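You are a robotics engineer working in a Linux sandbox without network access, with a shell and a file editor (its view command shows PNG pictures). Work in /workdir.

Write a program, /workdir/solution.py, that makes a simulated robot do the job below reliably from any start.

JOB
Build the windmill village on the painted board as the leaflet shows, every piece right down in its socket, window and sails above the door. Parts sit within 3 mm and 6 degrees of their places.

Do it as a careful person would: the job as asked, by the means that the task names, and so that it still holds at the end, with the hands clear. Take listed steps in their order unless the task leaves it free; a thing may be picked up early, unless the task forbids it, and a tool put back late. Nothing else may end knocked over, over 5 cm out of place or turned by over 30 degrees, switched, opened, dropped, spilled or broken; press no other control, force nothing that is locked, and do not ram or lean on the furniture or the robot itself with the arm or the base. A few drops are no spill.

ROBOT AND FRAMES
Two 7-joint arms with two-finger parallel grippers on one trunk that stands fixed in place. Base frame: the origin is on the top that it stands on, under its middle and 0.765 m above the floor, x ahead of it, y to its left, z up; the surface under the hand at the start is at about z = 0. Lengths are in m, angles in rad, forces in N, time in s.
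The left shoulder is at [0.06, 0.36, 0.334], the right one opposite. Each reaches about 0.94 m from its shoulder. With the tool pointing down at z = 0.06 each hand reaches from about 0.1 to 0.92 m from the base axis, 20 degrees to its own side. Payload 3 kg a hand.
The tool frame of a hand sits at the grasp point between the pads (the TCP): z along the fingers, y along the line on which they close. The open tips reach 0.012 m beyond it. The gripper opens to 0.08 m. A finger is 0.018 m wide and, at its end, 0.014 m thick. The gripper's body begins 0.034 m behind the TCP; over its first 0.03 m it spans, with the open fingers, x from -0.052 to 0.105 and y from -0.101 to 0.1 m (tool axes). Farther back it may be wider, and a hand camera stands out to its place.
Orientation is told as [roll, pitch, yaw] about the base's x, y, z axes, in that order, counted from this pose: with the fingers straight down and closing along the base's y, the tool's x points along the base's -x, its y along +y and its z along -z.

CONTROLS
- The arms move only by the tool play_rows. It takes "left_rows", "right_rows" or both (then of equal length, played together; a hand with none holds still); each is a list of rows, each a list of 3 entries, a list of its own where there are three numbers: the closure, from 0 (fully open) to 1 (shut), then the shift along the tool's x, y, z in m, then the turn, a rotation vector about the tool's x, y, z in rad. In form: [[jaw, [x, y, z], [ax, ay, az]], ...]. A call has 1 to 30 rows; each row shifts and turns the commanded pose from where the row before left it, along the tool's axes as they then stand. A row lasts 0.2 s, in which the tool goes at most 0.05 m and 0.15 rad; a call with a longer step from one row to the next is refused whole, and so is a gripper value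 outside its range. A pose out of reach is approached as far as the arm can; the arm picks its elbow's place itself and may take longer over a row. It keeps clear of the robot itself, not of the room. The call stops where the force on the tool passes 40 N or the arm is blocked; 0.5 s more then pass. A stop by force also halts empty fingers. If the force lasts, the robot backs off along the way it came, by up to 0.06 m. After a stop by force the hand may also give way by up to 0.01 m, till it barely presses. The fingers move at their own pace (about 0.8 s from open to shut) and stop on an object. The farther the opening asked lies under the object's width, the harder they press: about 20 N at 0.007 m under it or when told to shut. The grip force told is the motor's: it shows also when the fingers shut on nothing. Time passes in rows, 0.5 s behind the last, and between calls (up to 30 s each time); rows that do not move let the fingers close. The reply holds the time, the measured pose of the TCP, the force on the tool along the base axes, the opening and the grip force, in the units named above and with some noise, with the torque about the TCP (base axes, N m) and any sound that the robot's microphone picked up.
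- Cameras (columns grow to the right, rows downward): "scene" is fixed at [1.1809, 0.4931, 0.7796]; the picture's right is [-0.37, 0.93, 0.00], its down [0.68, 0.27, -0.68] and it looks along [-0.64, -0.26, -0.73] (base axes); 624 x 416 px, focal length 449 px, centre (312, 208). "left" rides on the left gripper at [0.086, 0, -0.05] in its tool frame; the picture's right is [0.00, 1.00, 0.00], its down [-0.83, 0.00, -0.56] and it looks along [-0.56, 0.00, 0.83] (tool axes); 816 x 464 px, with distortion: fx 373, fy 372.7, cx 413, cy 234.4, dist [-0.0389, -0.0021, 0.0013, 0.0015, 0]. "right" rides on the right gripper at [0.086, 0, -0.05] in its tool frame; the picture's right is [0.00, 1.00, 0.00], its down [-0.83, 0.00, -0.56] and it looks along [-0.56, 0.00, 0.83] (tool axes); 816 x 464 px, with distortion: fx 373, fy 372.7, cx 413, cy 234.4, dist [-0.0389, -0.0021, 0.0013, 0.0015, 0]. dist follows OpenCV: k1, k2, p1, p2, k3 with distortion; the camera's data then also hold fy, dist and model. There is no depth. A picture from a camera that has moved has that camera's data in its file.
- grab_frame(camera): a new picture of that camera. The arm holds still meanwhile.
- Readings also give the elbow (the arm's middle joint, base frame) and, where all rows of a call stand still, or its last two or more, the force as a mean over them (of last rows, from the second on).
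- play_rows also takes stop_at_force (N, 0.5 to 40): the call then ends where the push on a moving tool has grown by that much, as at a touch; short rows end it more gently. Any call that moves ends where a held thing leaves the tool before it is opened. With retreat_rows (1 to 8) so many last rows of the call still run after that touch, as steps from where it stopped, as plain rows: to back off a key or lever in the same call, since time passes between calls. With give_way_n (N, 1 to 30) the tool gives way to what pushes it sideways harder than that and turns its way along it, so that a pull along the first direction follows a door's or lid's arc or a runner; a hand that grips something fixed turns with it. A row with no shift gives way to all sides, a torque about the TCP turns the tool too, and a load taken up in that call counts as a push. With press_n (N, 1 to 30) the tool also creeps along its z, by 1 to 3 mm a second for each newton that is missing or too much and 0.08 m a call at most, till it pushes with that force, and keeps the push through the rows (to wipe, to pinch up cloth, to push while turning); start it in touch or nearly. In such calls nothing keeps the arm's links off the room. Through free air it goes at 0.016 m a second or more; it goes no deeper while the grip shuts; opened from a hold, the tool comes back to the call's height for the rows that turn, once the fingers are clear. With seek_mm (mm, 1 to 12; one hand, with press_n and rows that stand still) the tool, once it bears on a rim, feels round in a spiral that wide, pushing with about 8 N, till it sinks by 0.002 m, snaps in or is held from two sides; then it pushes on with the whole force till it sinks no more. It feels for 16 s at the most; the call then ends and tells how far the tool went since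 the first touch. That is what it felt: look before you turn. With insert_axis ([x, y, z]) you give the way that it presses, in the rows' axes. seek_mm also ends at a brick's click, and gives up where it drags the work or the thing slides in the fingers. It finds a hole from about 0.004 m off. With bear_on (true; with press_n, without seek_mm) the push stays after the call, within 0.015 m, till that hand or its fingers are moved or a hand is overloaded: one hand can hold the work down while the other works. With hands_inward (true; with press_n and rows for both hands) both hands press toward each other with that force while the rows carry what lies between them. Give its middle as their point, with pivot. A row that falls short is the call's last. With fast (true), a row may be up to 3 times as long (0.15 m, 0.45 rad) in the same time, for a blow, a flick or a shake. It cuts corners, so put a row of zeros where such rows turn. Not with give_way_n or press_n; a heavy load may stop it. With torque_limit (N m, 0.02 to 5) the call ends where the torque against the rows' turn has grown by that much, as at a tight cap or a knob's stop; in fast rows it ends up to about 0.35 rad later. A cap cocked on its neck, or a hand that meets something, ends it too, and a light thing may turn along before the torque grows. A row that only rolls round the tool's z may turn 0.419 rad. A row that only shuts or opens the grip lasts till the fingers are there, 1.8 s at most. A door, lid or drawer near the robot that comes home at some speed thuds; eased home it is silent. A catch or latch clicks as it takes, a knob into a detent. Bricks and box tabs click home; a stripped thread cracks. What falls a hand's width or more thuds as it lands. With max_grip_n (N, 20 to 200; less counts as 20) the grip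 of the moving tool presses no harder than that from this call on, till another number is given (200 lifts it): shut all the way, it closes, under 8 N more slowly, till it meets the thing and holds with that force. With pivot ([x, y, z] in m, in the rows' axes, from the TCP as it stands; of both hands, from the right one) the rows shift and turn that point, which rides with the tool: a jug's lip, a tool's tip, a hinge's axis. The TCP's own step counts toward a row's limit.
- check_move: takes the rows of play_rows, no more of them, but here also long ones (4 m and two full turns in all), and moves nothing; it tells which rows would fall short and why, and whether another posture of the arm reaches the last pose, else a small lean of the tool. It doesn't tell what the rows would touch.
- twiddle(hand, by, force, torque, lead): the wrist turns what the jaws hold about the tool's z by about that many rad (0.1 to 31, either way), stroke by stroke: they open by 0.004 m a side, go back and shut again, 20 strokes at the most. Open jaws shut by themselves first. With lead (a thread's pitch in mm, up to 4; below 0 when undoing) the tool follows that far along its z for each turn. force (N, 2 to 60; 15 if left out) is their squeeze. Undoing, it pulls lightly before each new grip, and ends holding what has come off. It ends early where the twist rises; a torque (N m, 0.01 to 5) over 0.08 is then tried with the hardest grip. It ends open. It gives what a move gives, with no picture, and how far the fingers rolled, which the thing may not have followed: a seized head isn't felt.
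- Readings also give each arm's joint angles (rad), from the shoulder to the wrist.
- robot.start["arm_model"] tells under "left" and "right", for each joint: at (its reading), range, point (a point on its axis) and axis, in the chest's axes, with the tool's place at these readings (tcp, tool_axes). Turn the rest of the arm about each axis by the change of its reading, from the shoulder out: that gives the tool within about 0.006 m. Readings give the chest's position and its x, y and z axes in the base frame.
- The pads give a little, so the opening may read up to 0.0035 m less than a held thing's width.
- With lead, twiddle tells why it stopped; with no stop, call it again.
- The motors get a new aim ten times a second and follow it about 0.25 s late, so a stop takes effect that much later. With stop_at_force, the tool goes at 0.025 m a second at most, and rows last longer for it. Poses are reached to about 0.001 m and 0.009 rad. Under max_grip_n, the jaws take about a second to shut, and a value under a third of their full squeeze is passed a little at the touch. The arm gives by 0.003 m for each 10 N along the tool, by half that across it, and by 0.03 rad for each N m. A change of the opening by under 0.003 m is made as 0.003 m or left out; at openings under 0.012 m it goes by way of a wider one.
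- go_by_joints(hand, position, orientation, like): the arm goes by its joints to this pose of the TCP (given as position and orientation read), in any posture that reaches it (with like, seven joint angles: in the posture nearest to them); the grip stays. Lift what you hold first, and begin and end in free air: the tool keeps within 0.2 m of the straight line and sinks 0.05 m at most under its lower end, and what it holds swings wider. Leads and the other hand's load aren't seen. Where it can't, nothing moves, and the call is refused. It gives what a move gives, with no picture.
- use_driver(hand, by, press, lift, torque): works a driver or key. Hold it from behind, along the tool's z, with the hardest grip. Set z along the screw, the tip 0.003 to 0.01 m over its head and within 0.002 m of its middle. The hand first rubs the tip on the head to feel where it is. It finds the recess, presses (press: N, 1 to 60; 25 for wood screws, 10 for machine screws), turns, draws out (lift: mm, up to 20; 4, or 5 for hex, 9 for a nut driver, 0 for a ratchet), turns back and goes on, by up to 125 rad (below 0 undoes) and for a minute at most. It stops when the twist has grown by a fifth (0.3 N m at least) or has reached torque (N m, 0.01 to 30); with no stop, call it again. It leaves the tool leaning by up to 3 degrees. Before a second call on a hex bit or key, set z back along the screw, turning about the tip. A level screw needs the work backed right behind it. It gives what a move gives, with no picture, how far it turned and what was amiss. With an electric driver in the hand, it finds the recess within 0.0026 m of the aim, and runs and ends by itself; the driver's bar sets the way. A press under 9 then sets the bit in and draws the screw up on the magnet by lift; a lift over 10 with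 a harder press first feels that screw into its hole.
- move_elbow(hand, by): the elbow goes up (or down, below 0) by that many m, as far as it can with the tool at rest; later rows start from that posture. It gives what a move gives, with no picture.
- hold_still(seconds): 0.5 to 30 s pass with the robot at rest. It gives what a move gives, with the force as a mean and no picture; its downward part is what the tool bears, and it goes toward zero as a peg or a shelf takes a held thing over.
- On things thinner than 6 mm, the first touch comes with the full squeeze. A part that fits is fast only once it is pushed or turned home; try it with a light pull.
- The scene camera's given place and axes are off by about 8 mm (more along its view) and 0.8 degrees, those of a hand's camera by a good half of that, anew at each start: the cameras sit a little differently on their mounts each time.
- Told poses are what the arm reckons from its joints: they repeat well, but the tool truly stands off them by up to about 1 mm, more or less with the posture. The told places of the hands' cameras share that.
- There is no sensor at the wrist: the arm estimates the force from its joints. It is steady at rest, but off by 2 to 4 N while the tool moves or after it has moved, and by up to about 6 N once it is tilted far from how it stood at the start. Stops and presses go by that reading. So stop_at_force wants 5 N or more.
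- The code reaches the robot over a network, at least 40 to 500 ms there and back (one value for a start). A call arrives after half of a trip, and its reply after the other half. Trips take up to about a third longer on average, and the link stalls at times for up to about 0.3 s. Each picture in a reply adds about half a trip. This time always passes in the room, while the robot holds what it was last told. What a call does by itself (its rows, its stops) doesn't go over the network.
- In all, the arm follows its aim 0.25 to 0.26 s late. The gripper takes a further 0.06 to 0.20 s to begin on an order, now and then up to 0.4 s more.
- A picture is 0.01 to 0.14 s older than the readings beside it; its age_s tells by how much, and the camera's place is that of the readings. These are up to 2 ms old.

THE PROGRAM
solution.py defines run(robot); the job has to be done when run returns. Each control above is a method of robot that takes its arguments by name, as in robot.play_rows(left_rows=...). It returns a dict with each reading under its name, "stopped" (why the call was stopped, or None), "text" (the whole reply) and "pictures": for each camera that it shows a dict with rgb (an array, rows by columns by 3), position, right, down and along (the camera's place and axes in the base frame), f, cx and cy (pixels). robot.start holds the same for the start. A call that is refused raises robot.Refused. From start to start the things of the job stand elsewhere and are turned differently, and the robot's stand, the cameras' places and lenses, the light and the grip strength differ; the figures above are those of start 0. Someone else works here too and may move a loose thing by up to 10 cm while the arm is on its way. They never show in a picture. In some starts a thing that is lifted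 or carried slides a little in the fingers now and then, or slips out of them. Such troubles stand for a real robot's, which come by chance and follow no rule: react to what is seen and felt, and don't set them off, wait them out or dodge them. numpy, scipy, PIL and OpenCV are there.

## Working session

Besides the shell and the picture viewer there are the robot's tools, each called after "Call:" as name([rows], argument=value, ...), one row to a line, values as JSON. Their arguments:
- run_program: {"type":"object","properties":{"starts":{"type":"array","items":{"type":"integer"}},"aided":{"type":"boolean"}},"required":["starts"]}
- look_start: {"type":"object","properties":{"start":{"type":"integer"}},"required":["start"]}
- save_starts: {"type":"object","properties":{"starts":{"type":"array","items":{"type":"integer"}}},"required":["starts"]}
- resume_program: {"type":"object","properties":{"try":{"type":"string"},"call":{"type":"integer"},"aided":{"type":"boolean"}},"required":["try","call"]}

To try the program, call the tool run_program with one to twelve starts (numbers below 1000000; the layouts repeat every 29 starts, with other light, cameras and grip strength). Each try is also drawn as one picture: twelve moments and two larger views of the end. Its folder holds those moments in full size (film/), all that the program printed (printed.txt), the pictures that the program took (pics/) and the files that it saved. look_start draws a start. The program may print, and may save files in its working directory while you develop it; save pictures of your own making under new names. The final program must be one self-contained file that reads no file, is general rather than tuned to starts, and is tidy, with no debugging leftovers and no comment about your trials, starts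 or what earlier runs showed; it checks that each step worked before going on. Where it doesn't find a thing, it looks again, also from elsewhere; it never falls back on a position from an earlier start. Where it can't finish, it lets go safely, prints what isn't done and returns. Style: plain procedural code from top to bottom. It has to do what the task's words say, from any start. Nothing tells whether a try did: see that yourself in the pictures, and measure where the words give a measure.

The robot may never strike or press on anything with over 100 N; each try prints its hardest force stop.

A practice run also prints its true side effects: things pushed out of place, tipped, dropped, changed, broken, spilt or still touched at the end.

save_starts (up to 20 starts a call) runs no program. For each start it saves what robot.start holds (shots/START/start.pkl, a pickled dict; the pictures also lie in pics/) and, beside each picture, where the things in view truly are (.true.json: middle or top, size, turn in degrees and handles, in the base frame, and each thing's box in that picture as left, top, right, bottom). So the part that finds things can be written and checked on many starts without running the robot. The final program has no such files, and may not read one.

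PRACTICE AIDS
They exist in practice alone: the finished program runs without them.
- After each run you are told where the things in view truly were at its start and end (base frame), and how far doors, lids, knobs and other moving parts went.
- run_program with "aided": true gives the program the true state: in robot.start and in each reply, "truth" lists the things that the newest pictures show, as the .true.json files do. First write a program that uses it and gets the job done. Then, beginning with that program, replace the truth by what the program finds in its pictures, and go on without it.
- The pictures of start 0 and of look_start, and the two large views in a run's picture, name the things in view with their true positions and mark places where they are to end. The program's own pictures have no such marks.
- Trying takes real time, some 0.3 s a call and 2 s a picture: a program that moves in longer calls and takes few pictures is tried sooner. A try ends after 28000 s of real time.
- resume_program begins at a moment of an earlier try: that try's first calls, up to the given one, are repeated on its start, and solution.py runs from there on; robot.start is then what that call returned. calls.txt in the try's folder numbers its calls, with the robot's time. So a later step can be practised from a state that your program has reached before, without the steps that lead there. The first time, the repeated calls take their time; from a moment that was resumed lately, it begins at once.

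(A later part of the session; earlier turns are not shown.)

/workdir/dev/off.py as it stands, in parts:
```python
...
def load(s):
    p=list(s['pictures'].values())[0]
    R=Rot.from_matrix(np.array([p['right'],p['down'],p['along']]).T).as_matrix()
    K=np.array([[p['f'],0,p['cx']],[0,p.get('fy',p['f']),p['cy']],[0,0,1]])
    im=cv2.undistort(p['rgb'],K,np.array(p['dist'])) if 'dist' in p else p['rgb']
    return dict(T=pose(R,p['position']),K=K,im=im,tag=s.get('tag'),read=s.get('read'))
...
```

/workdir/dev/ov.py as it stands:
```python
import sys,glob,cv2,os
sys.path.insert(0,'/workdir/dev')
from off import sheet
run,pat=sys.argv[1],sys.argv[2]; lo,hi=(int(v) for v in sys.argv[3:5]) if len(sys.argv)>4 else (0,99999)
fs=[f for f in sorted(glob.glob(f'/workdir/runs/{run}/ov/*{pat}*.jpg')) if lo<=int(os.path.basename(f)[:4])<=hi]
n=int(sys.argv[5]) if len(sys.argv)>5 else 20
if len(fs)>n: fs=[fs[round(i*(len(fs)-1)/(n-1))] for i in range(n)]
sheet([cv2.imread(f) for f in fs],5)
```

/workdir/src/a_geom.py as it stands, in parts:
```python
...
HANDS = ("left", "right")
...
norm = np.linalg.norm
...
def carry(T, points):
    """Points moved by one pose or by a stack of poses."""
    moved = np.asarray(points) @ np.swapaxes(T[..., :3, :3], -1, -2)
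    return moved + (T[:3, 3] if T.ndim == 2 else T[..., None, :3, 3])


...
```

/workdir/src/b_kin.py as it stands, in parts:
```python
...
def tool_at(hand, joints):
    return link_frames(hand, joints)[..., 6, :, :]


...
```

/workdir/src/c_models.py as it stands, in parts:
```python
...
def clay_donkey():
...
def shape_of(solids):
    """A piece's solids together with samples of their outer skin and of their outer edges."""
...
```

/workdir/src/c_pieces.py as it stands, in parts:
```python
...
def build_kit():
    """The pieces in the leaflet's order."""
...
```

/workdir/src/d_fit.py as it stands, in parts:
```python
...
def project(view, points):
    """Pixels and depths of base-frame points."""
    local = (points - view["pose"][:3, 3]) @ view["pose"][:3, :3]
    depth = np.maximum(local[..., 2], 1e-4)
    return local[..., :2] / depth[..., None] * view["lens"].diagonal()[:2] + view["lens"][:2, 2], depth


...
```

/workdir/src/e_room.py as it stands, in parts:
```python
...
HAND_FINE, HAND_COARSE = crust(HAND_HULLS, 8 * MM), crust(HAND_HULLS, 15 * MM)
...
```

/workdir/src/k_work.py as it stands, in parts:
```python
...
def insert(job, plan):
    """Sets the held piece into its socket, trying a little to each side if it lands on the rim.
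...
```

```bash
cd /workdir; cat dev/lg.py | head -30; python3 dev/lg.py 025 | cut -c1-190 | head -120
```

```text
"""python3 dev/lg.py RUNPREFIX : one line per piece, details only where something was unusual"""
import sys,glob,re
for d in sorted(glob.glob('/workdir/runs/%s*'%sys.argv[1])):
    try: L=open(d+'/log.txt').read().split('\n')
    except Exception: continue
    print('#',d.split('/')[-1],L[-2][:12]); blocks=[]
    for l in L:
        if ' == ' in l or not blocks: blocks.append([l])
        else: blocks[-1].append(l)
    seen=set()
    for b in blocks:
        name=b[0].split('== ')[-1]; second=name in seen; seen.add(name); ev=[]
        for l in b[1:]:
            c=re.search(r' c(\d+)',l); c=c.group(1) if c else ''
            if ' plan ' in l: ev.append(('rest' if ' rest ' in l else 'seat' if name in l else 'spare')+('R' if ' plan r ' in l and 'start' in d and 0 else ''))
            elif ' look ' in l and ' False ' in l: ev.append('NOLOOK@'+c)
            elif 'UNMARKED' in l: ev.append('UNMARKED@'+c)
            elif 'held False' in l: ev.append('heldF@'+c)
            elif 'recognise' in l: m=l.split('recognise ')[1].replace(' scans; missing ','').replace('[]',''); ev.append('scan'+m)
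            elif 'board False' in l: ev.append('boardF')
            elif ' touch ' in l: ev.append('t')
            elif 'approach' in l: ev.append('app(%s)'%','.join(re.findall(r'\d+',l.split('approach')[1])))
            else:
                m=re.search(r'([A-Z]{3,}(?: [A-Z]{2,})*|Traceback|hook error|calibrate \w+ False)',l)
                if m: ev.append(m.group(1)+'@'+c)
        out=[]
        for e in ev:
            if out and out[-1][0].split('@')[0]==e.split('@')[0]: out[-1][1]+=1
            else: out.append([e,1])
        s=' '.join(e+('*%d'%n if n>1 else '') for e,n in out)
# 025_start104 2286 c1646 e
   c440 short cypress: rest seat t
   c525 olive tree: rest seat t
   c623 sail cross: seat*2
   c859 stone bridge: PLAN@866*2 scan3 PLAN@965*2 scan3 PLAN@1029*2 scan3 PLAN@1093*2 scan3 PLAN@1157*2 scan3 PLAN@1221*2 scan3 PLAN@1286*2 scan3 PLAN@1352*2 scan3 PLAN@1418*2 scan3 PLAN@148
   c1493 donkey: rest seat t
# 025_start107 3409 c1801 e
   c323 tower top: seat ASTRAY@345 STOP@346 TRAVEL FAILED@346 INSERT FAILED@346 scan3 seat t
   c554 short cypress: rest spare t seat t
   c763 sail cross: rest seat
   c849 stone well: NOLOOK@860 scan3 seat t
   c952 well roof: seat t seat t seat t
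   c1195 donkey: rest*2 LAY FAILED@1258 rest t rest*2 t rest*5 TIME LIMIT@1508 GAVE UP@1508
   c1553 sail cross(2): seat heldF@1580 INSERT FAILED@1580 heldF@1584 seat
# 025_start109 2887 c2117 e
   c455 short cypress: rest seat t
   c738 well roof: seat t seat t
   c866 stone bridge: rest app(0,2) REFUSED@892 t seat t
   c948 donkey: rest app(0,1) seat STOP@996 INSERT FAILED@997 scan3 seat t
   c1118 mill roof(2): GAVE UP@1125
   c1149 sail cross(2): NOLOOK@1160 scan3['sail cross'] scan9['sail cross'] scan14['sail cross'] GAVE UP@1558
   c1653 mill roof(2): GAVE UP@1661
   c1685 sail cross(2): scan3['sail cross'] scan9['sail cross'] scan14['sail cross'] GAVE UP@2085
# 025_start88 1638 c1083 e
   c78 tower foot: scan9 rest NOLOOK@280 scan3 seat t
   c616 olive tree: ASTRAY@621 seat t
   c772 well roof: rest seat t
   c849 stone bridge: seat REFUSED@858*12 TRAVEL FAILED@864 seat REFUSED@865*11 TRAVEL FAILED@870 seat app(2,0) REFUSED@887 t
   c921 donkey: rest seat t
   c1063 stone bridge(2): ASTRAY@1068
```

```bash
cd /workdir && awk '/== donkey/{p=1} p' runs/025_start109/log.txt | cut -c1-190 | head -42; echo; awk '/== tower top/{p=1} p' runs/025_start107/log.txt | cut -c1-250 | head -9;  awk '/== donkey/{p=1} p' runs/025_start107/log.txt | cut -c1-150 | head -64
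```

```text
1337 c948 == donkey
1346 c955  look l donkey True 0.80 2 mid [170.8 413.5  20.5] tilt 66  
1352 c955   plan l rest [511.3 381.7] t0 w 49 at [ 5.  -1.6 43.8] tilts 51 15
1356 c957   approach True refused 0 no-clear 1
1391 c982  look l donkey True 0.78 2 mid [508.8 384.4  29.3] tilt 0  
1392 c982   plan l donkey w 49 at [ 5.  -5.5 42.3] tilts 68 68
1409 c996    STOP play_rows stopped in row 4 (left hand): the held thing left the tool; the commanded pose is now the measured one [510.6 390.   71.3]
1411 c997   INSERT FAILED
1411 c997    release at -0.2 0.2 29.6 -0.0 -0.1 0.1
1469 c1044 recognise 3 scans; missing []
1481 c1050  look l donkey True 0.77 2 mid [518.4 380.5  29.3] tilt 0  
1482 c1050   plan l donkey w 49 at [ 5.  -5.5 42.3] tilts 68 68
1536 c1085    touch [-0.5  0.3  0.1]
1540 c1087    release at -0.5 0.0 -0.1 -0.3 0.2 -0.4
1555 c1097  look l donkey True 0.78 2 mid [557.  233.4  39.6] tilt 0  err 0.2 -0.2 0.8
1555 c1097 == tower foot
1577 c1109  look l tower foot True 0.77 3 mid [594.5 148.8  40.1] tilt 1  err 0.1 -0.3 0.8
1577 c1109 == tower top
1593 c1118  look l tower top True 0.79 2 mid [595.  144.4  87.1] tilt 0  err 0.4 0.0 0.3
1593 c1118 == mill roof
1605 c1125  look l mill roof True 0.76 2 mid [593.8 147.5 130.8] tilt 0  err 1.7 0.4 6.8
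1605 c1125 GAVE UP mill roof
1605 c1125 == tall cypress
1621 c1134  look l tall cypress True 0.82 2 mid [527.3 115.   73.1] tilt 0  err 0.1 0.2 0.4
1621 c1134 == short cypress
1631 c1141  look l short cypress True 0.79 2 mid [652.7 117.9  53.4] tilt 0  err 0.0 0.5 0.7
1631 c1141 == olive tree
1644 c1149  look l olive tree True 0.74 2 mid [454.1 133.2  43.9] tilt 1  err 0.1 -0.1 0.6
1644 c1149 == sail cross
1664 c1160  look l sail cross False 0.48 3 mid [596.  177.1 132.3] tilt 84  err 3.9 -1.1 7.5
1720 c1206 recognise 3 scans; missing ['sail cross']
1899 c1343 recognise 9 scans; missing ['sail cross']
2177 c1558 recognise 14 scans; missing ['sail cross']
2178 c1558 GAVE UP sail cross
2178 c1558 == stone well
2194 c1565  look l stone well True 0.77 2 mid [632.5 231.4  26.1] tilt 0  err 0.4 -0.4 0.2
2194 c1565 == well roof
2205 c1572  look l well roof True 0.54 2 mid [631.8 230.9  46.5] tilt 1  err 0.9 0.6 9.2
2206 c1572   plan l well roof w 58 at [ 0.  0. 62.] tilts 43 52
2260 c1601    touch [-0.6  0.  -0.5]
2274 c1611    release at 0.1 -0.3 1.4 -0.0 -0.2 -179.9
2285 c1620  look l well roof True 0.81 2 mid [632.3 231.4  46.6] tilt 0  err 0.4 0.5 0.2

 509 c323 == tower top
 518 c329  look r tower top True 0.84 2 mid [ 818.1 -229.9   25.1] tilt 0  
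 519 c329   plan r tower top w 53 at [ 0.  0. 39.] tilts 0 0
 542 c345    ASTRAY [0.33, 1.06, -0.26, 1.1, 0.26, 1.01, -0.46] [0.27, 0.65, -0.07, 1.73, 0.1, 0.78, -1.61] [0.28, 0.82, -0.13, 1.47, 0.16, 0.86, -1.1]
 542 c346    STOP go_by_joints stopped (right hand): the held thing left the tool; the commanded pose is now the measured one [ 766.6 -231.    93.3]
 542 c346   TRAVEL FAILED
 542 c346   INSERT FAILED
 610 c394 recognise 3 scans; missing []
 623 c400  look r tower top True 0.84 2 mid [ 792.8 -248.2   25. ] tilt 0  
1990 c1195 == donkey
2012 c1207  look l donkey True 0.75 3 mid [761.2  59.1  36.9] tilt 0  
2047 c1207   plan l rest [484.7 113.7] t0 w 23 at [-2.8  0.  37. ] tilts 0 0
2116 c1241  look r donkey True 0.78 2 mid [482.8 110.7  29.3] tilt 0  
2152 c1241   plan r rest [ 502.9 -345.9] t0 w 23 at [-2.8  0.  37. ] tilts 15 15
2192 c1258   LAY FAILED
2230 c1280  look r donkey True 0.79 2 mid [ 502.2 -349.3   29.4] tilt 0  
2269 c1280   plan r rest [ 504.5 -346.3] t0 w 23 at [-2.8  0.  37. ] tilts 8 8
2305 c1300    touch [ 506.4 -344.2   37. ]
2316 c1310  look r donkey True 0.80 2 mid [ 503.2 -349.9   29.6] tilt 0  
2349 c1310   plan r rest [ 505.7 -347.5] t0 w 23 at [-2.8  0.  37. ] tilts 8 8
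2403 c1344  look r donkey True 0.82 2 mid [ 501.7 -348.3   29.1] tilt 0  
2437 c1344   plan r rest [ 505.7 -347.5] t0 w 23 at [-2.8  0.  37. ] tilts 8 8
2482 c1366    touch [ 508.3 -346.1   36.8]
2497 c1378  look r donkey True 0.83 2 mid [ 502.4 -349.8   29.2] tilt 0  
2534 c1378   plan r rest [ 502.9 -345.9] t0 w 23 at [-2.8  0.  37. ] tilts 8 8
2587 c1410  look r donkey True 0.80 2 mid [ 502.9 -350.7   29.5] tilt 0  
2623 c1410   plan r rest [ 504.5 -346.3] t0 w 23 at [-2.8  0.  37. ] tilts 8 8
2687 c1442  look r donkey True 0.80 2 mid [ 503.3 -349.6   29.6] tilt 0  
2724 c1442   plan r rest [ 505.7 -347.5] t0 w 23 at [-2.8  0.  37. ] tilts 8 8
2785 c1472  look r donkey True 0.81 2 mid [ 502.6 -349.6   29.1] tilt 0  
2823 c1472   plan r rest [ 505.7 -347.5] t0 w 23 at [-2.8  0.  37. ] tilts 8 8
2883 c1504  look r donkey True 0.82 2 mid [ 502.8 -350.    29. ] tilt 0  
2922 c1504   plan r rest [ 504.5 -346.3] t0 w 23 at [-2.8  0.  37. ] tilts 8 8
2944 c1508 TIME LIMIT
2944 c1508 GAVE UP donkey
2944 c1508 == tower foot
2955 c1515  look r tower foot True 0.82 2 mid [ 547.8 -193.9   40.3] tilt 0  err 0.3 -0.2 0.3
2955 c1515 == tower top
2964 c1522  look r tower top True 0.81 2 mid [ 543.  -193.8   87.6] tilt 0  err 0.3 0.4 0.3
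2964 c1522 == mill roof
2976 c1529  look r mill roof True 0.82 2 mid [ 545.6 -193.7  130.8] tilt 1  err 0.8 0.2 0.8
2976 c1529 == tall cypress
2988 c1536  look r tall cypress True 0.84 2 mid [ 514.5 -126.8   72.7] tilt 0  err 0.1 -0.2 0.6
2988 c1536 == short cypress
3000 c1545  look r short cypress True 0.86 2 mid [ 517.2 -252.4   53.6] tilt 0  err 0.0 0.5 0.5
3000 c1545 == olive tree
3012 c1553  look r olive tree True 0.80 2 mid [532.8 -54.2  43.7] tilt 0  err 0.1 -0.2 0.3
3012 c1553 == sail cross
3022 c1560  look r sail cross True 0.74 2 mid [ 576.4 -194.   133.2] tilt 83  err 0.3 0.6 5.0
3023 c1560   plan r sail cross w 16 at [ 6.  0. 47.] tilts 38 36
3056 c1580    held False 0.47 0.48 d -0.1 -0.0 -0.1 0.7 -0.5 -0.1 w 14.6
3056 c1580   INSERT FAILED
3065 c1584    held False 0.48 0.49 d 0.3 0.2 -0.2 0.0 -0.2 1.0 w 14.6
3087 c1598  look r sail cross True 0.38 3 mid [ 782.5 -109.5   21.8] tilt 0  
3087 c1598   plan r sail cross w 16 at [ 0.  -4.3 48.4] tilts 6 51
3120 c1624    roof 0.8 score 0.80
3125 c1627    roof 0.8 score 0.78
3132 c1630    roof 0.7 score 0.79
3139 c1633    roof 0.5 score 0.79
3146 c1636    release at 0.6 -0.0 0.4 0.2 -0.2 -179.7
3158 c1644  look r sail cross True 0.79 2 mid [ 575.7 -193.4  132.7] tilt 83  err 0.4 0.5 2.3
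3158 c1644 == stone well
3174 c1655  look r stone well True 0.72 3 mid [ 630.3 -232.3   26.1] tilt 0  err 0.4 -0.4 0.3
3174 c1655 == well roof
3184 c1662  look r well roof True 0.51 2 mid [ 630.7 -231.4   46.6] tilt 1  err 1.2 0.7 9.9
3185 c1662   plan r well roof w 58 at [ 0.  0. 62.] tilts 25 15
3248 c1700    touch [ 0.4 -0.3 -0.5]
3264 c1708    release at 0.1 -0.2 0.9 -0.2 -0.0 -179.9
3278 c1718  look r well roof True 0.78 2 mid [ 632.  -231.8   46.4] tilt 1  err 0.3 0.4 1.5
3278 c1718 == stone bridge
3287 c1724  look r stone bridge True 0.77 2 mid [628.3 -91.1  26.5] tilt 0  err 0.7 0.8 0.6
3287 c1724 == tower foot
3299 c1732  look r tower foot True 0.81 2 mid [ 547.7 -193.3   39.9] tilt 0  err 0.4 -0.4 0.4
```

```bash
cd /workdir && grep -n "def clay_donkey" -A24 src/c_models.py; grep -n "def sail_cross" -B3 -A16 src/c_models.py; cat dev/m5.py; cat dev/seen.py; ls runs/025_start109 | head -30 | tr '\n' ' '
```

```text
124:def clay_donkey():
125-    plinth = [(x, side * y, z) for x, y in ((-23, 9.7), (12, 9.7), (23, 3.8)) for side in (-1, 1) for z in (0, 12)]
126-    solids = [solid(plinth, "lawn"), solid(egg((-3, 0, 34), (16.2, 7, 7.5)), "grey"),
127-              solid(egg((13.4, 0, 41.5), (8.5, 4, 4.5), -50), "grey"), solid(egg((21, 0, 45.3), (7.2, 3.8, 4), 25), "grey"),
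128-              solid(egg((26.6, 0, 42.1), (3, 3, 3)), "white")]
129-    for side in (-1, 1):
130-        solids += [solid(egg((-2.8, 7 * side, 37.1), (7.6, 4.6, 8)), "white"),
131-                   solid(egg((16.2, 3 * side, 53.3), (2, 1.3, 5.3), -12), "grey")]
132-        solids += [solid(lathe([(2, 12), (2, 32)], 10) + (x, 4 * side, 0), "grey") for x in (-12.5, 7.5)]
133-    return solids
134-
135-
136-def outside_of(shape, points):
137-    """For each point and each solid of a shape, how far the point lies beyond the solid's planes."""
138-    planes = shape["planes"]
139-    return np.maximum.reduceat(points.astype(np.float32) @ planes[:, :3].T + planes[:, 3], shape["first"], axis=1)
140-
141-
142-def joined(solids):
143-    return {"planes": np.vstack([s["planes"] for s in solids]),
144-            "first": np.cumsum([0] + [len(s["planes"]) for s in solids[:-1]]),
145-            "corners": np.vstack([s["corners"] for s in solids])}
146-
147-
148-def skin_points(body, spacing):
84-            solid(lathe(crown, 20), "olive")]
85-
86-
87:def sail_cross():
88-    solids = [solid(lathe([(2, 0), (3.5, 2.5), (3.5, 23)], 12), "wood"), solid(lathe([(8, 23), (8, 45)], 16), "wood")]
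89-    blade = [(box((6, 74), (-1.4, 1.4), (29.2, 33.2)), "wood"), (box((20.2, 73.8), (19.6, 21.2), (29.6, 31.6)), "wood"),
90-             (box((21, 73), (1.4, 19.6), (29.3, 29.9)), "canvas")]
91-    blade += [(box((x - 0.8, x + 0.8), (1.4, 19.6), (29.6, 31.6)), "wood") for x in np.linspace(21, 73, 7)]
92-    return solids + [solid(part @ turns(2, a * DEG).T, colour) for a in (45, 135, 225, 315) for part, colour in blade]
93-
94-
95-def stone_well():
96-    return [solid(lathe([(15, 0), (16, 1), (16, 22)]), "stone"), solid(lathe([(11, 21), (11, 22.2)]), "water"),
97-            *ring([(11, 22), (16, 22), (16, 29), (11, 29)], "stone"),
98-            *ring([(11, 29), (17, 29), (17, 32), (11, 32)], "stone")]
99-
100-
101-def well_roof():
102-    solids = [solid([(x, y, z) for x in (-29, 29) for y, z in ((-15, 55), (15, 55), (15, 60.6), (0, 68.4), (-15, 60.6))], "wood"),
103-              solid(lathe([(2.8, -22), (2.8, 22)], 10)[:, ::-1] + (0, 0, 45), "bark")]
from dbg import *
D=pickle.load(open('close0.pkl','rb'));kit=build_kit()
def posed(n):
    sh=kit[n];T,views=D[n];rng=np.random.default_rng(0)
    if T[2,2]>.99:
        T=level(T);T[2,3]=.008*(T[2,3]>.004)
        if sh['mark']: T=face_mark(sh,T,views)[0]
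        return best_fit(sh,views,belief(T,T,(2,2,.3),(.1,.1,4)),[],rng,3)
    return best_fit(sh,views,loose_belief(sh,T,2,3),[],rng,3)
if __name__=='__main__':
    ims=[]
    for n in sys.argv[2:]:
        T,s=posed(n);print(n,s,T[:3,3]*1000)
        ims+=[overlay(D[n][1][int(k)],[(kit[n],T)],size=375,radius=kit[n]['radius']*.95) for k in sys.argv[1]]
    sheet(ims,4)
"""seen.py RUN lo hi x y z [n] : thumbnails of pictures that have the point in view"""
import sys; sys.path.insert(0,'/workdir/dev')
from dbg import *
run,lo,hi=sys.argv[1],int(sys.argv[2]),int(sys.argv[3]);p=np.array(list(map(float,sys.argv[4:7])));n=int(sys.argv[7]) if len(sys.argv)>7 else 12
fs=[]
for f in glob.glob(f'/workdir/runs/{run}/pics/*.json'):
    k=int(f.split('/')[-1].split('_')[0])
    if lo<=k<=hi:
        j=json.load(open(f));d=p-j['position'];z=d@j['along']
        if z>0 and abs(d@j['right']/z)<1.05 and abs(d@j['down']/z)<.6: fs.append((k,f))
fs.sort();print([k for k,_ in fs]);fs=[fs[i] for i in np.unique(np.linspace(0,len(fs)-1,n).astype(int))]
w=3 if len(fs)>4 else 2; W=1200//w;H=W*464//816
ims=[cv2.putText(cv2.resize(cv2.imread(f[:-5]+'.png'),(W,H),interpolation=cv2.INTER_AREA),f.split('/')[-1][:-5],(3,15),0,.5,(0,255,0),2) for k,f in fs]
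while len(ims)%w: ims.append(ims[0]*0)
cv2.imwrite('/workdir/v/a.png',np.vstack([np.hstack(ims[i:i+w]) for i in range(0,len(ims),w)]))
calls.txt film film.png job1097.pkl job1109.pkl job1118.pkl job1125.pkl job1134.pkl job1141.pkl job1149.pkl job1558.pkl job1565.pkl job1620.pkl job1628.pkl job1638.pkl job1645.pkl job1653.pkl job1661.pkl job1669.pkl job1677.pkl job1685.pkl job2085.pkl job2092.pkl job2098.pkl job2106.pkl job282.pkl job341.pkl job383.pkl job455.pkl job553.pkl 
```

```bash
cd /workdir/dev && cat > t12.py <<'E'
from dbg import *
D=pickle.load(open('close0.pkl','rb'));T,views=D['donkey'];sh=shape_of(clay_donkey())
ims=[]
for v in views[:6]:
    c,d=project(v,carry(T,sh['middle']));size=400;r=sh['radius']*.95*v['lens'][0,0]/d;k=size/(2*r)
    A=np.array([[k,0,size/2-k*c[0]],[0,k,size/2-k*c[1]]])
    if v['pose'][2,1]>0: A=np.array([[-1,0,size],[0,-1,size]])@np.vstack([A,[0,0,1]])
    ims.append(cv2.warpAffine(np.ascontiguousarray(v['image'][:,:,::-1]),A,(size,size),flags=cv2.INTER_CUBIC))
cv2.imwrite('/workdir/v/b.png',np.vstack([np.hstack(ims[:3]),np.hstack(ims[3:])]))
E
python3 t12.py; cd ..; awk '/== sail/{p=1} p' runs/025_start109/log.txt | cut -c1-150 | head -38; python3 dev/seen.py 025_start109 700 1190 0.595 0.18 0.133 12
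```

```text
 863 c628 == sail cross
 873 c635  look l sail cross True 0.84 2 mid [279.8 419.9  28.4] tilt 0  
 875 c635   plan l sail cross w 16 at [ 6. -0. 47.] tilts 45 36
 912 c665    roof 0.1 score 0.71
 916 c668    roof 0.6 score 0.65
 921 c671    roof -0.0 score 0.68
 927 c674    roof 0.0 score 0.65
 932 c677    release at -0.2 -0.0 -0.3 -0.2 0.1 90.0
 944 c687  look l sail cross True 0.79 2 mid [596.1 176.5 132.7] tilt 83  err 0.6 -0.2 2.7
 944 c687 == stone well
 954 c694  look l stone well True 0.87 2 mid [859.3 274.1  24.3] tilt 0  
 955 c694   plan l stone well w 34 at [ 0.  0. 28.] tilts 30 30
1000 c727    touch [-0.3  0.3 -0.1]
1006 c729    release at -0.6 0.5 -0.3 -0.2 0.1 -165.3
1017 c738  look l stone well True 0.88 2 mid [632.5 230.9  26.1] tilt 0  err 0.4 -0.4 0.1
1017 c738 == well roof
1025 c745  look l well roof True 0.84 2 mid [789.3 427.2  21.2] tilt 77  
1025 c745   plan l well roof w 58 at [ 0.   2.8 63.1] tilts 11 67
1071 c778    touch [ 0.1 -0.4  1.4]
1091 c793    release at -0.3 -0.7 3.0 0.0 0.6 179.8
1105 c803  look l well roof True 0.81 2 mid [631.6 226.   46.4] tilt 9  err 0.7 0.4 8.8
1106 c803   plan l well roof w 58 at [-0.   3.  67.2] tilts 21 30
1163 c837    touch [-0.4  0.3 -0.5]
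1193 c857    release at -0.1 0.0 1.3 -0.2 -0.1 -179.9
1205 c866  look l well roof True 0.83 2 mid [631.9 230.7  46.6] tilt 0  err 0.4 0.2 0.4
1205 c866 == stone bridge
1217 c874  look l stone bridge True 0.80 2 mid [176.6 299.3  21.3] tilt 10  
1222 c874   plan l rest [509.3 382.6] t0 w 24 at [-21.3   0.   25.5] tilts 12 22
1228 c877   approach True refused 0 no-clear 2
1249 c892    REFUSED go_by_joints it found no way there; nothing [1.24, 0.13, -1.0, 2.79, -2.83, -0.51, -0.05] [0.35, 0.25, -0.35, 2.5, -1.14, 0.37, -
1267 c899    touch [520.7 401.4  27.5]
1277 c907  look l stone bridge True 0.79 2 mid [509.9 382.8  16.8] tilt 0  
1279 c907   plan l stone bridge w 60 at [ 0.   0.8 24.9] tilts 7 7
1305 c927    held True 0.65 0.65 d -0.2 0.2 0.5 -0.0 3.7 0.0 w 59.2
1317 c933    touch [-0.1 -0.   1.7]
1320 c935    held True 0.59 0.65 d 0.8 -0.1 -1.9 -0.1 -5.9 -0.1 w 59.2
1320 c935    release at -0.1 -1.9 3.6 0.1 -8.6 -179.6
1337 c948  look l stone bridge True 0.75 2 mid [491.2 228.7  26.7] tilt 0  err 0.7 0.8 0.7
[717, 724, 727, 730, 734, 737, 740, 746, 750, 803, 831, 838, 844, 847, 851, 855, 858, 861, 867, 877, 894, 1034, 1087, 1090, 1093, 1096, 1100, 1103, 1106, 1109, 1112, 1115, 1118, 1121, 1124, 1127, 1130, 1154, 1185, 1188]Traceback (most recent call last):
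  File "/workdir/dev/t12.py", line 2, in <module>
    D=pickle.load(open('close0.pkl','rb'));T,views=D['donkey'];sh=shape_of(clay_donkey())
                  ~~~~^^^^^^^^^^^^^^^^^^^
FileNotFoundError: [Errno 2] No such file or directory: 'close0.pkl'
```

View /workdir/v/b.png

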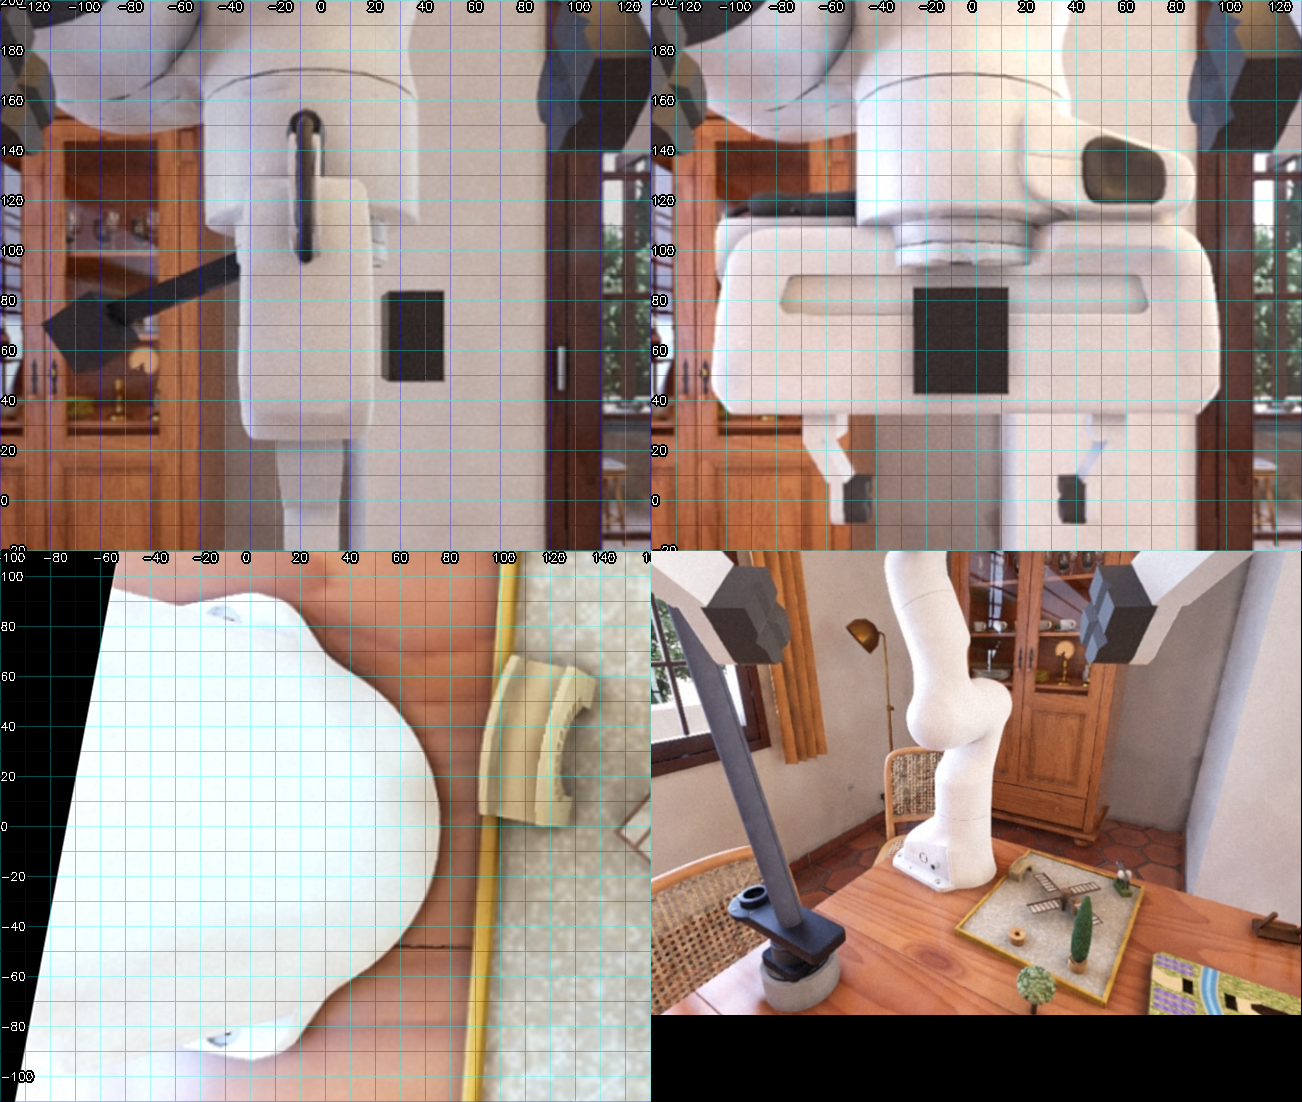

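View /workdir/v/a.png

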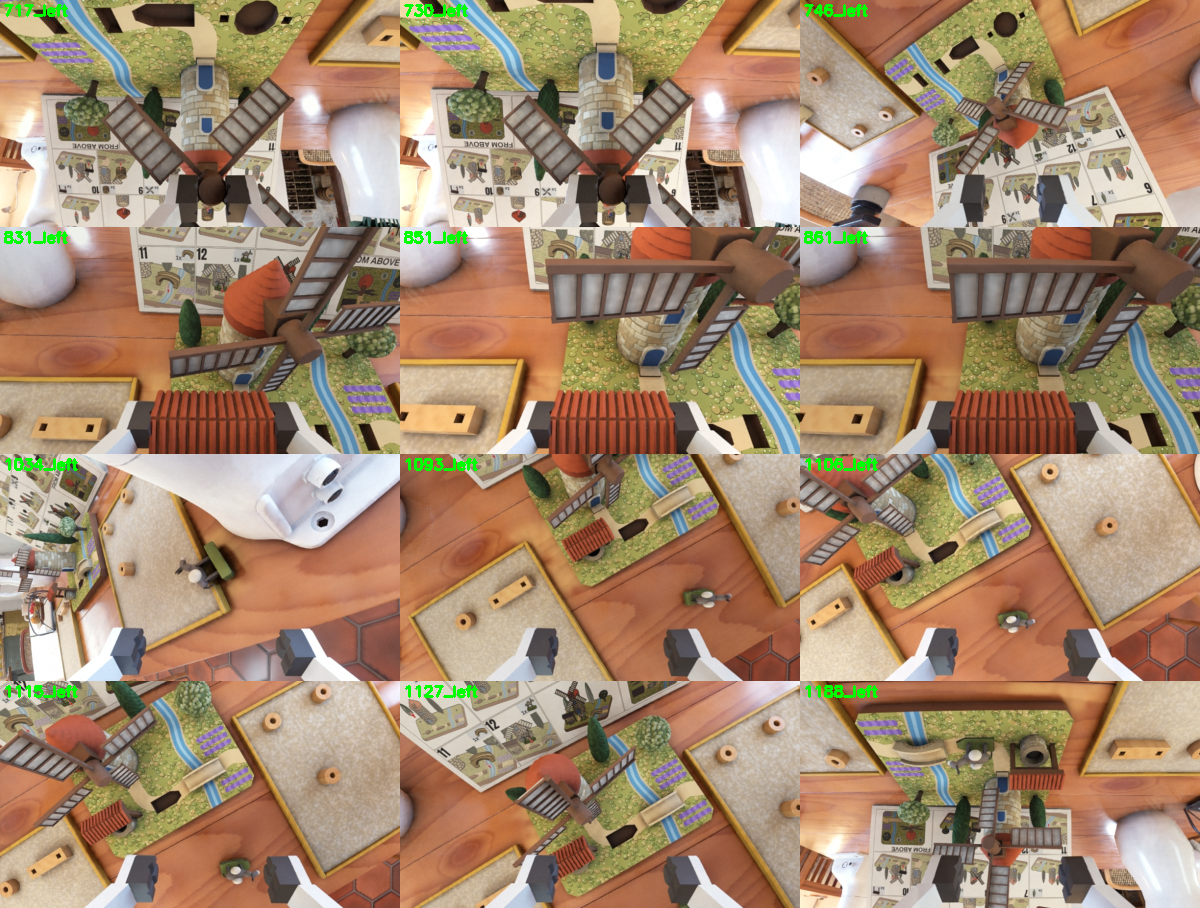

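```bash
cd /workdir; python3 - <<'E'
import glob,cv2,numpy as np
fs=sorted((int(f.split('/')[-1].split('_')[0]),f) for f in glob.glob('runs/025_start109/pics/*.png'))
fs=[x for x in fs if x[0] in (867,877,894,1130) or 915<=x[0]<=935 or 1150<=x[0]<=1186]
print([k for k,_ in fs]);fs=[fs[i] for i in np.unique(np.linspace(0,len(fs)-1,15).astype(int))]
W,H=400,227
ims=[cv2.putText(cv2.resize(cv2.imread(f),(W,H),interpolation=cv2.INTER_AREA),str(k),(3,15),0,.5,(0,255,0),2) for k,f in fs]
while len(ims)%3: ims.append(ims[0]*0)
cv2.imwrite('v/a.png',np.vstack([np.hstack(ims[i:i+3]) for i in range(0,len(ims),3)]))
E
python3 dev/ov.py 025_start109 'look_donkey' 900 1100 8 2>&1 | tail -1; cp v/a.png v/b.png; python3 - <<'E'
import glob,cv2,numpy as np
fs=sorted((int(f.split('/')[-1].split('_')[0]),f) for f in glob.glob('/workdir/runs/025_start109/pics/*.png'))
fs=[x for x in fs if x[0] in (867,877,894,1130) or 915<=x[0]<=935 or 1150<=x[0]<=1186]
fs=[fs[i] for i in np.unique(np.linspace(0,len(fs)-1,15).astype(int))]
W,H=400,227
ims=[cv2.putText(cv2.resize(cv2.imread(f),(W,H),interpolation=cv2.INTER_AREA),str(k),(3,15),0,.5,(0,255,0),2) for k,f in fs]
while len(ims)%3: ims.append(ims[0]*0)
cv2.imwrite('/workdir/v/a.png',np.vstack([np.hstack(ims[i:i+3]) for i in range(0,len(ims),3)]))
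E
```

```text
[867, 877, 894, 915, 921, 927, 932, 1130, 1150, 1154, 1162, 1166, 1169, 1172, 1175, 1181, 1185]
```

View /workdir/v/a.png

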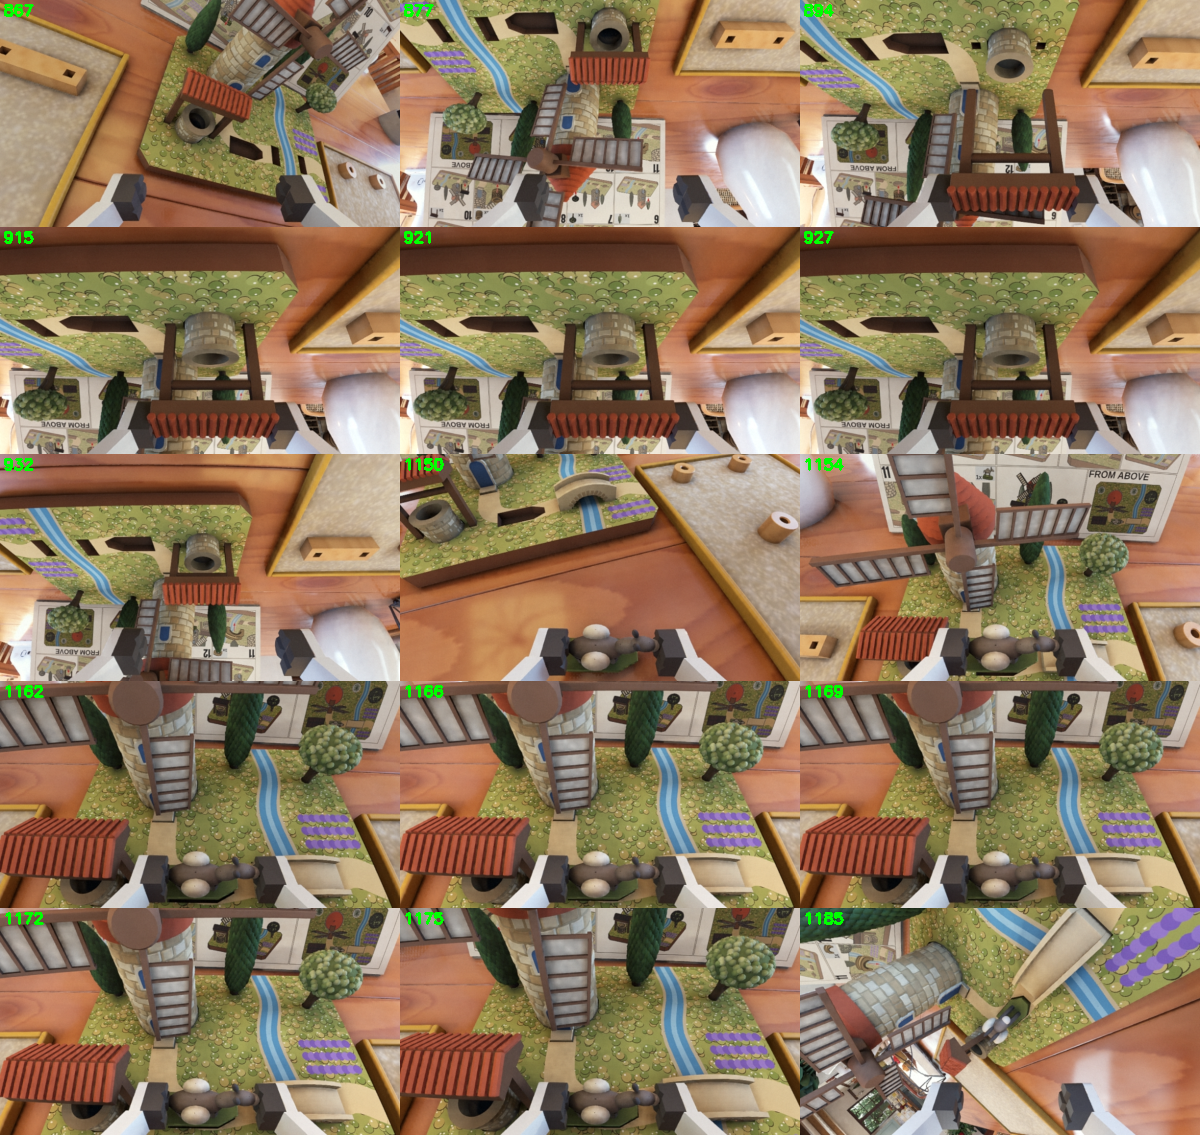

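View /workdir/v/b.png

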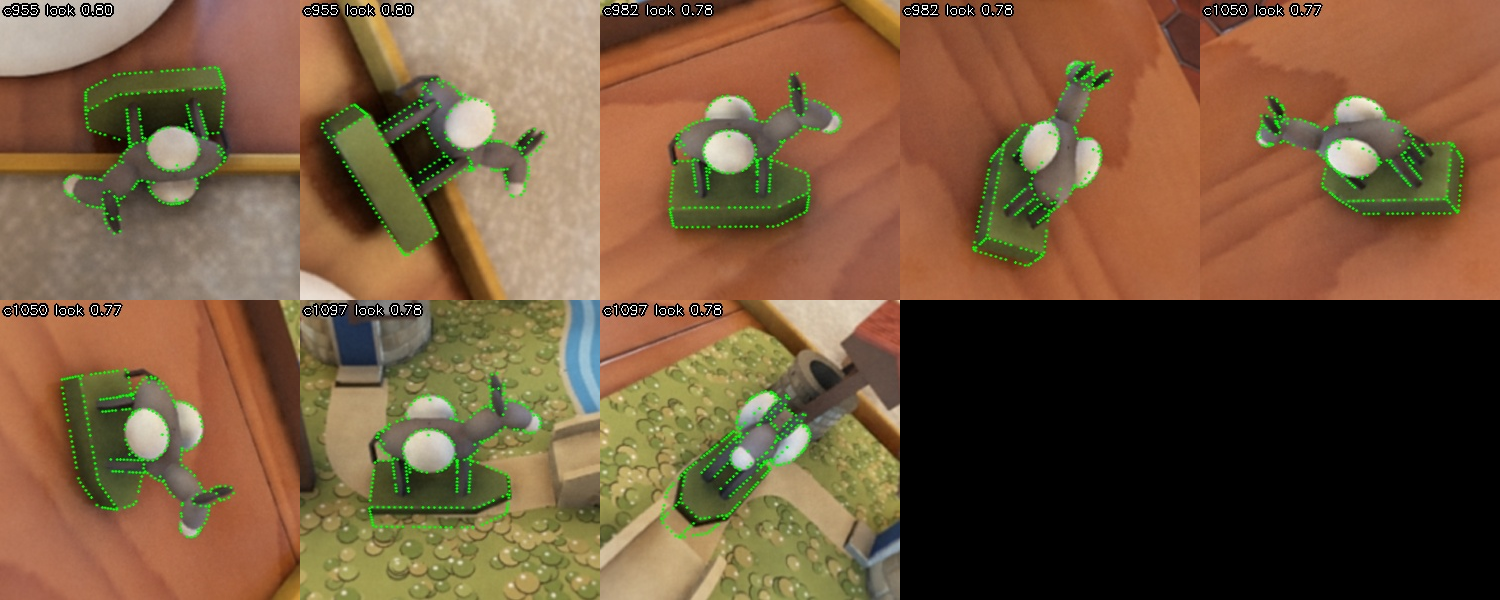

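```bash
cd /workdir; cat > dev/t13.py <<'E'
"""t13.py RUN : least distance of the hand to seated pieces in each joint move (planned, reached)"""
import sys; sys.path.insert(0,'/workdir/dev')
from dbg import *
import re
for run in sys.argv[1:]:
    S=np.loadtxt(f'/workdir/runs/{run}/swings.txt');js=sorted(int(re.findall(r'job(\d+)',f)[0]) for f in glob.glob(f'/workdir/runs/{run}/job*.pkl'))
    kit=build_kit();cur=None;dev=[]
    for r in S:
        n=[j for j in js if j<=r[0]]
        hand=HANDS[int(r[1])] if HANDS[1]=='right' else None;q0,q1,q2=r[2:9],r[9:16],r[16:23]
        A=carry(tool_at(hand,np.linspace(q0,q1,60)),HAND_COARSE);B=carry(tool_at(hand,np.linspace(q0,q2,60)),HAND_COARSE)
        d=norm(A-B,axis=2).max(1)
        if d[-1]<.01: dev.append(d.max())
        if not n: continue
        if n[-1]!=cur:
            cur=n[-1];job=pickle.load(open(f'/workdir/runs/{run}/job{cur}.pkl','rb'))
            names=[k for k in job['seated'] if k in job['poses']]
            tree=cKDTree(np.vstack([carry(job['poses'][k],kit[k]['points']) for k in names])) if names else None
        if tree is None: continue
        a=tree.query(A,distance_upper_bound=.05)[0].min(1);b=tree.query(B,distance_upper_bound=.05)[0].min(1)
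        if min(a.min(),b.min())<.022: print(run,int(r[0]),'start %.0f end %.0f planned %.0f at %d reached %.0f'%(a[0]*1000,a[-1]*1000,a.min()*1000,a.argmin(),b.min()*1000),'dq',(q1-q0).round(1),'t',r[-1])
    print(np.percentile(dev,[50,90,97,100])*1000)
E
python3 dev/t13.py 025_start109 025_start107; awk '$1>=793 && $1<=800' runs/025_start109/swings.txt
```

```text
025_start109 554 start inf end inf planned 20 at 37 reached 20 dq [ 0.5 -0.  -0.3  0.6  0.3 -0.2  0.6] t 1.9
025_start109 687 start inf end inf planned 17 at 44 reached 17 dq [-0.2  0.8 -0.2 -0.8  0.1 -0.4 -0.9] t 4.1
025_start109 712 start inf end 16 planned 16 at 59 reached 15 dq [-0.2 -0.3  0.2  0.6  0.1  0.4 -1.3] t 2.7
025_start109 731 start 17 end 32 planned 17 at 0 reached 17 dq [ 0.2 -0.2 -0.2  0.1 -0.4 -0.1  0.6] t 2.1
025_start109 923 start inf end 25 planned 20 at 48 reached 21 dq [ 0.5 -0.2 -0.3  0.   0.7  0.2  1.6] t 3.4
025_start109 924 start 26 end 17 planned 15 at 41 reached 15 dq [ 0.1  0.2  0.   0.   0.1 -0.3  0.1] t 1.3
025_start109 948 start 38 end inf planned 18 at 17 reached 18 dq [-0.3  0.2 -0.4 -0.1  1.3  0.6  1.8] t 4.4
025_start109 1097 start 26 end inf planned 19 at 7 reached 20 dq [ 0.1 -0.  -0.2 -0.3 -1.5  0.5 -0.7] t 4.1
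025_start109 1130 start 38 end 35 planned 16 at 24 reached 16 dq [ 0.1  0.  -0.1 -0.1 -0.1  0.  -1.3] t 3.2
025_start109 1134 start 43 end 42 planned 18 at 23 reached 18 dq [ 0.   0.5 -0.2 -0.8  0.3  0.5 -0.9] t 3.4
025_start109 1142 start inf end 45 planned 18 at 35 reached 18 dq [ 0.1  0.2  0.2  0.2 -0.  -0.6  0.1] t 1.7
025_start109 1146 start inf end 35 planned 21 at 25 reached 21 dq [-0.4  0.1  0.3  0.  -0.4 -0.4 -2. ] t 3.6
[ 1.19  1.89  2.31 11.19]
025_start107 613 start inf end 19 planned 19 at 59 reached 19 dq [-0.2  0.2  0.2  0.  -0.2  0.4  1.4] t 3.1
025_start107 734 start inf end 23 planned 23 at 59 reached 22 dq [-0.  -0.2 -0.1  0.4  0.  -0.1  0.3] t 1.9
025_start107 931 start inf end 17 planned 17 at 59 reached 17 dq [ 0.3 -0.1  0.3  0.2 -0.5 -0.2 -0.8] t 2.3
025_start107 943 start 14 end inf planned 14 at 0 reached 14 dq [-0.2 -0.1  0.1 -0.  -0.1 -0.  -0. ] t 2.0
025_start107 1165 start inf end 17 planned 17 at 59 reached 16 dq [ 0.2  0.1  0.3  0.   0.2 -0.1 -1.8] t 3.5
025_start107 1186 start 16 end inf planned 16 at 0 reached 16 dq [-0.8 -0.9 -0.1  0.6  0.   0.3  1.2] t 3.7
025_start107 1192 start inf end 50 planned 20 at 35 reached 21 dq [-0.3  0.2  0.1 -0.3  0.5  0.3 -1.8] t 4.6
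025_start107 1262 start 45 end 25 planned 19 at 19 reached 19 dq [-0.1  0.1  0.3  0.2  0.3 -0.2 -0.2] t 1.8
025_start107 1283 start inf end 36 planned 17 at 43 reached 20 dq [ 0.5  0.4 -0.4  0.5  0.4 -0.7 -1.7] t 3.3
025_start107 1305 start 32 end inf planned 18 at 21 reached 18 dq [-0.1 -0.2  0.1 -0.2 -0.   0.3  1.1] t 3.7
025_start107 1313 start inf end 37 planned 18 at 40 reached 17 dq [ 0.3  0.5 -0.6  0.   0.2 -0.4 -1.2] t 2.8
025_start107 1346 start inf end 34 planned 18 at 30 reached 17 dq [ 0.3  0.4 -0.3  0.3  0.6 -0.5 -1.4] t 3.0
025_start107 1406 start 32 end inf planned 18 at 12 reached 18 dq [ 0.  -0.3  0.  -0.3  0.1  0.6  1.8] t 4.6
025_start107 1412 start inf end 20 planned 20 at 59 reached 20 dq [-0.2  0.2  0.2  0.1  0.2 -0.3 -1.7] t 3.5
025_start107 1413 start 20 end 38 planned 17 at 21 reached 18 dq [-0.2  0.2  0.2  0.1  0.2 -0.3 -1.7] t 3.5
025_start107 1433 start 33 end inf planned 20 at 25 reached 19 dq [ 0.  -0.4 -0.  -0.1  0.2  0.4 -0.2] t 2.2
025_start107 1434 start inf end 30 planned 21 at 41 reached 21 dq [ 0.1  0.3 -0.1  0.1 -0.4 -0.3  0.4] t 1.7
025_start107 1445 start inf end 37 planned 20 at 27 reached 21 dq [ 0.3  0.3 -0.3  0.1  0.2 -0.3 -1.4] t 3.1
025_start107 1467 start 31 end 36 planned 20 at 30 reached 20 dq [-0.1 -0.2  0.1 -0.1 -0.1  0.2  1.3] t 4.0
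025_start107 1499 start 31 end 38 planned 21 at 24 reached 21 dq [ 0.  -0.2 -0.  -0.1 -0.1  0.2  1.2] t 4.0
025_start107 1508 start 31 end inf planned 20 at 24 reached 20 dq [-0.  -0.2  0.  -0.3 -0.1  0.3 -0.2] t 2.6
025_start107 1541 start 37 end inf planned 22 at 21 reached 22 dq [ 0.3 -0.6  0.1  0.6 -0.6 -0.9  0.7] t 3.6
025_start107 1679 start 33 end 21 planned 21 at 59 reached 21 dq [ 0.1 -0.2 -0.1  0.2  0.  -0.2 -0. ] t 1.5
025_start107 1711 start 15 end 44 planned 15 at 0 reached 15 dq [-0.   0.1  0.  -0.2  0.   0.2 -0. ] t 1.5
025_start107 1714 start 44 end 20 planned 19 at 55 reached 19 dq [ 0.1  0.2 -0.2 -0.2  0.3  0.2  1.3] t 3.9
025_start107 1715 start 20 end inf planned 20 at 0 reached 20 dq [ 0.1  0.2 -0.3 -0.2  0.3  0.3  1.3] t 3.2
025_start107 1721 start inf end inf planned 19 at 25 reached 19 dq [ 0.2 -0.2 -0.   0.3 -0.6 -0.3  1.8] t 4.5
[1.35 2.45 4.28 8.05]
795 0 0.047 0.642 -0.136 1.944 1.347 1.349 0.581 0.014 0.582 -0.092 1.895 1.304 1.351 0.693 0.0 0.583 -0.075 1.894 1.295 1.344 0.698 1.4
796 0 0.0 0.583 -0.075 1.894 1.295 1.344 0.698 -0.249 0.747 0.043 1.808 1.097 1.389 1.083 -0.255 0.745 0.051 1.812 1.096 1.382 1.082 1.5
799 0 -0.253 0.745 0.051 1.812 1.096 1.382 1.08 -0.132 0.146 0.019 2.082 1.792 1.045 0.182 -0.14 0.147 0.03 2.08 1.792 1.044 0.178 3.0
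800 0 -0.14 0.147 0.03 2.08 1.792 1.044 0.178 -0.0 0.319 0.082 2.385 2.012 0.595 -0.479 0.012 0.318 0.072 2.386 2.011 0.593 -0.471 2.6
```

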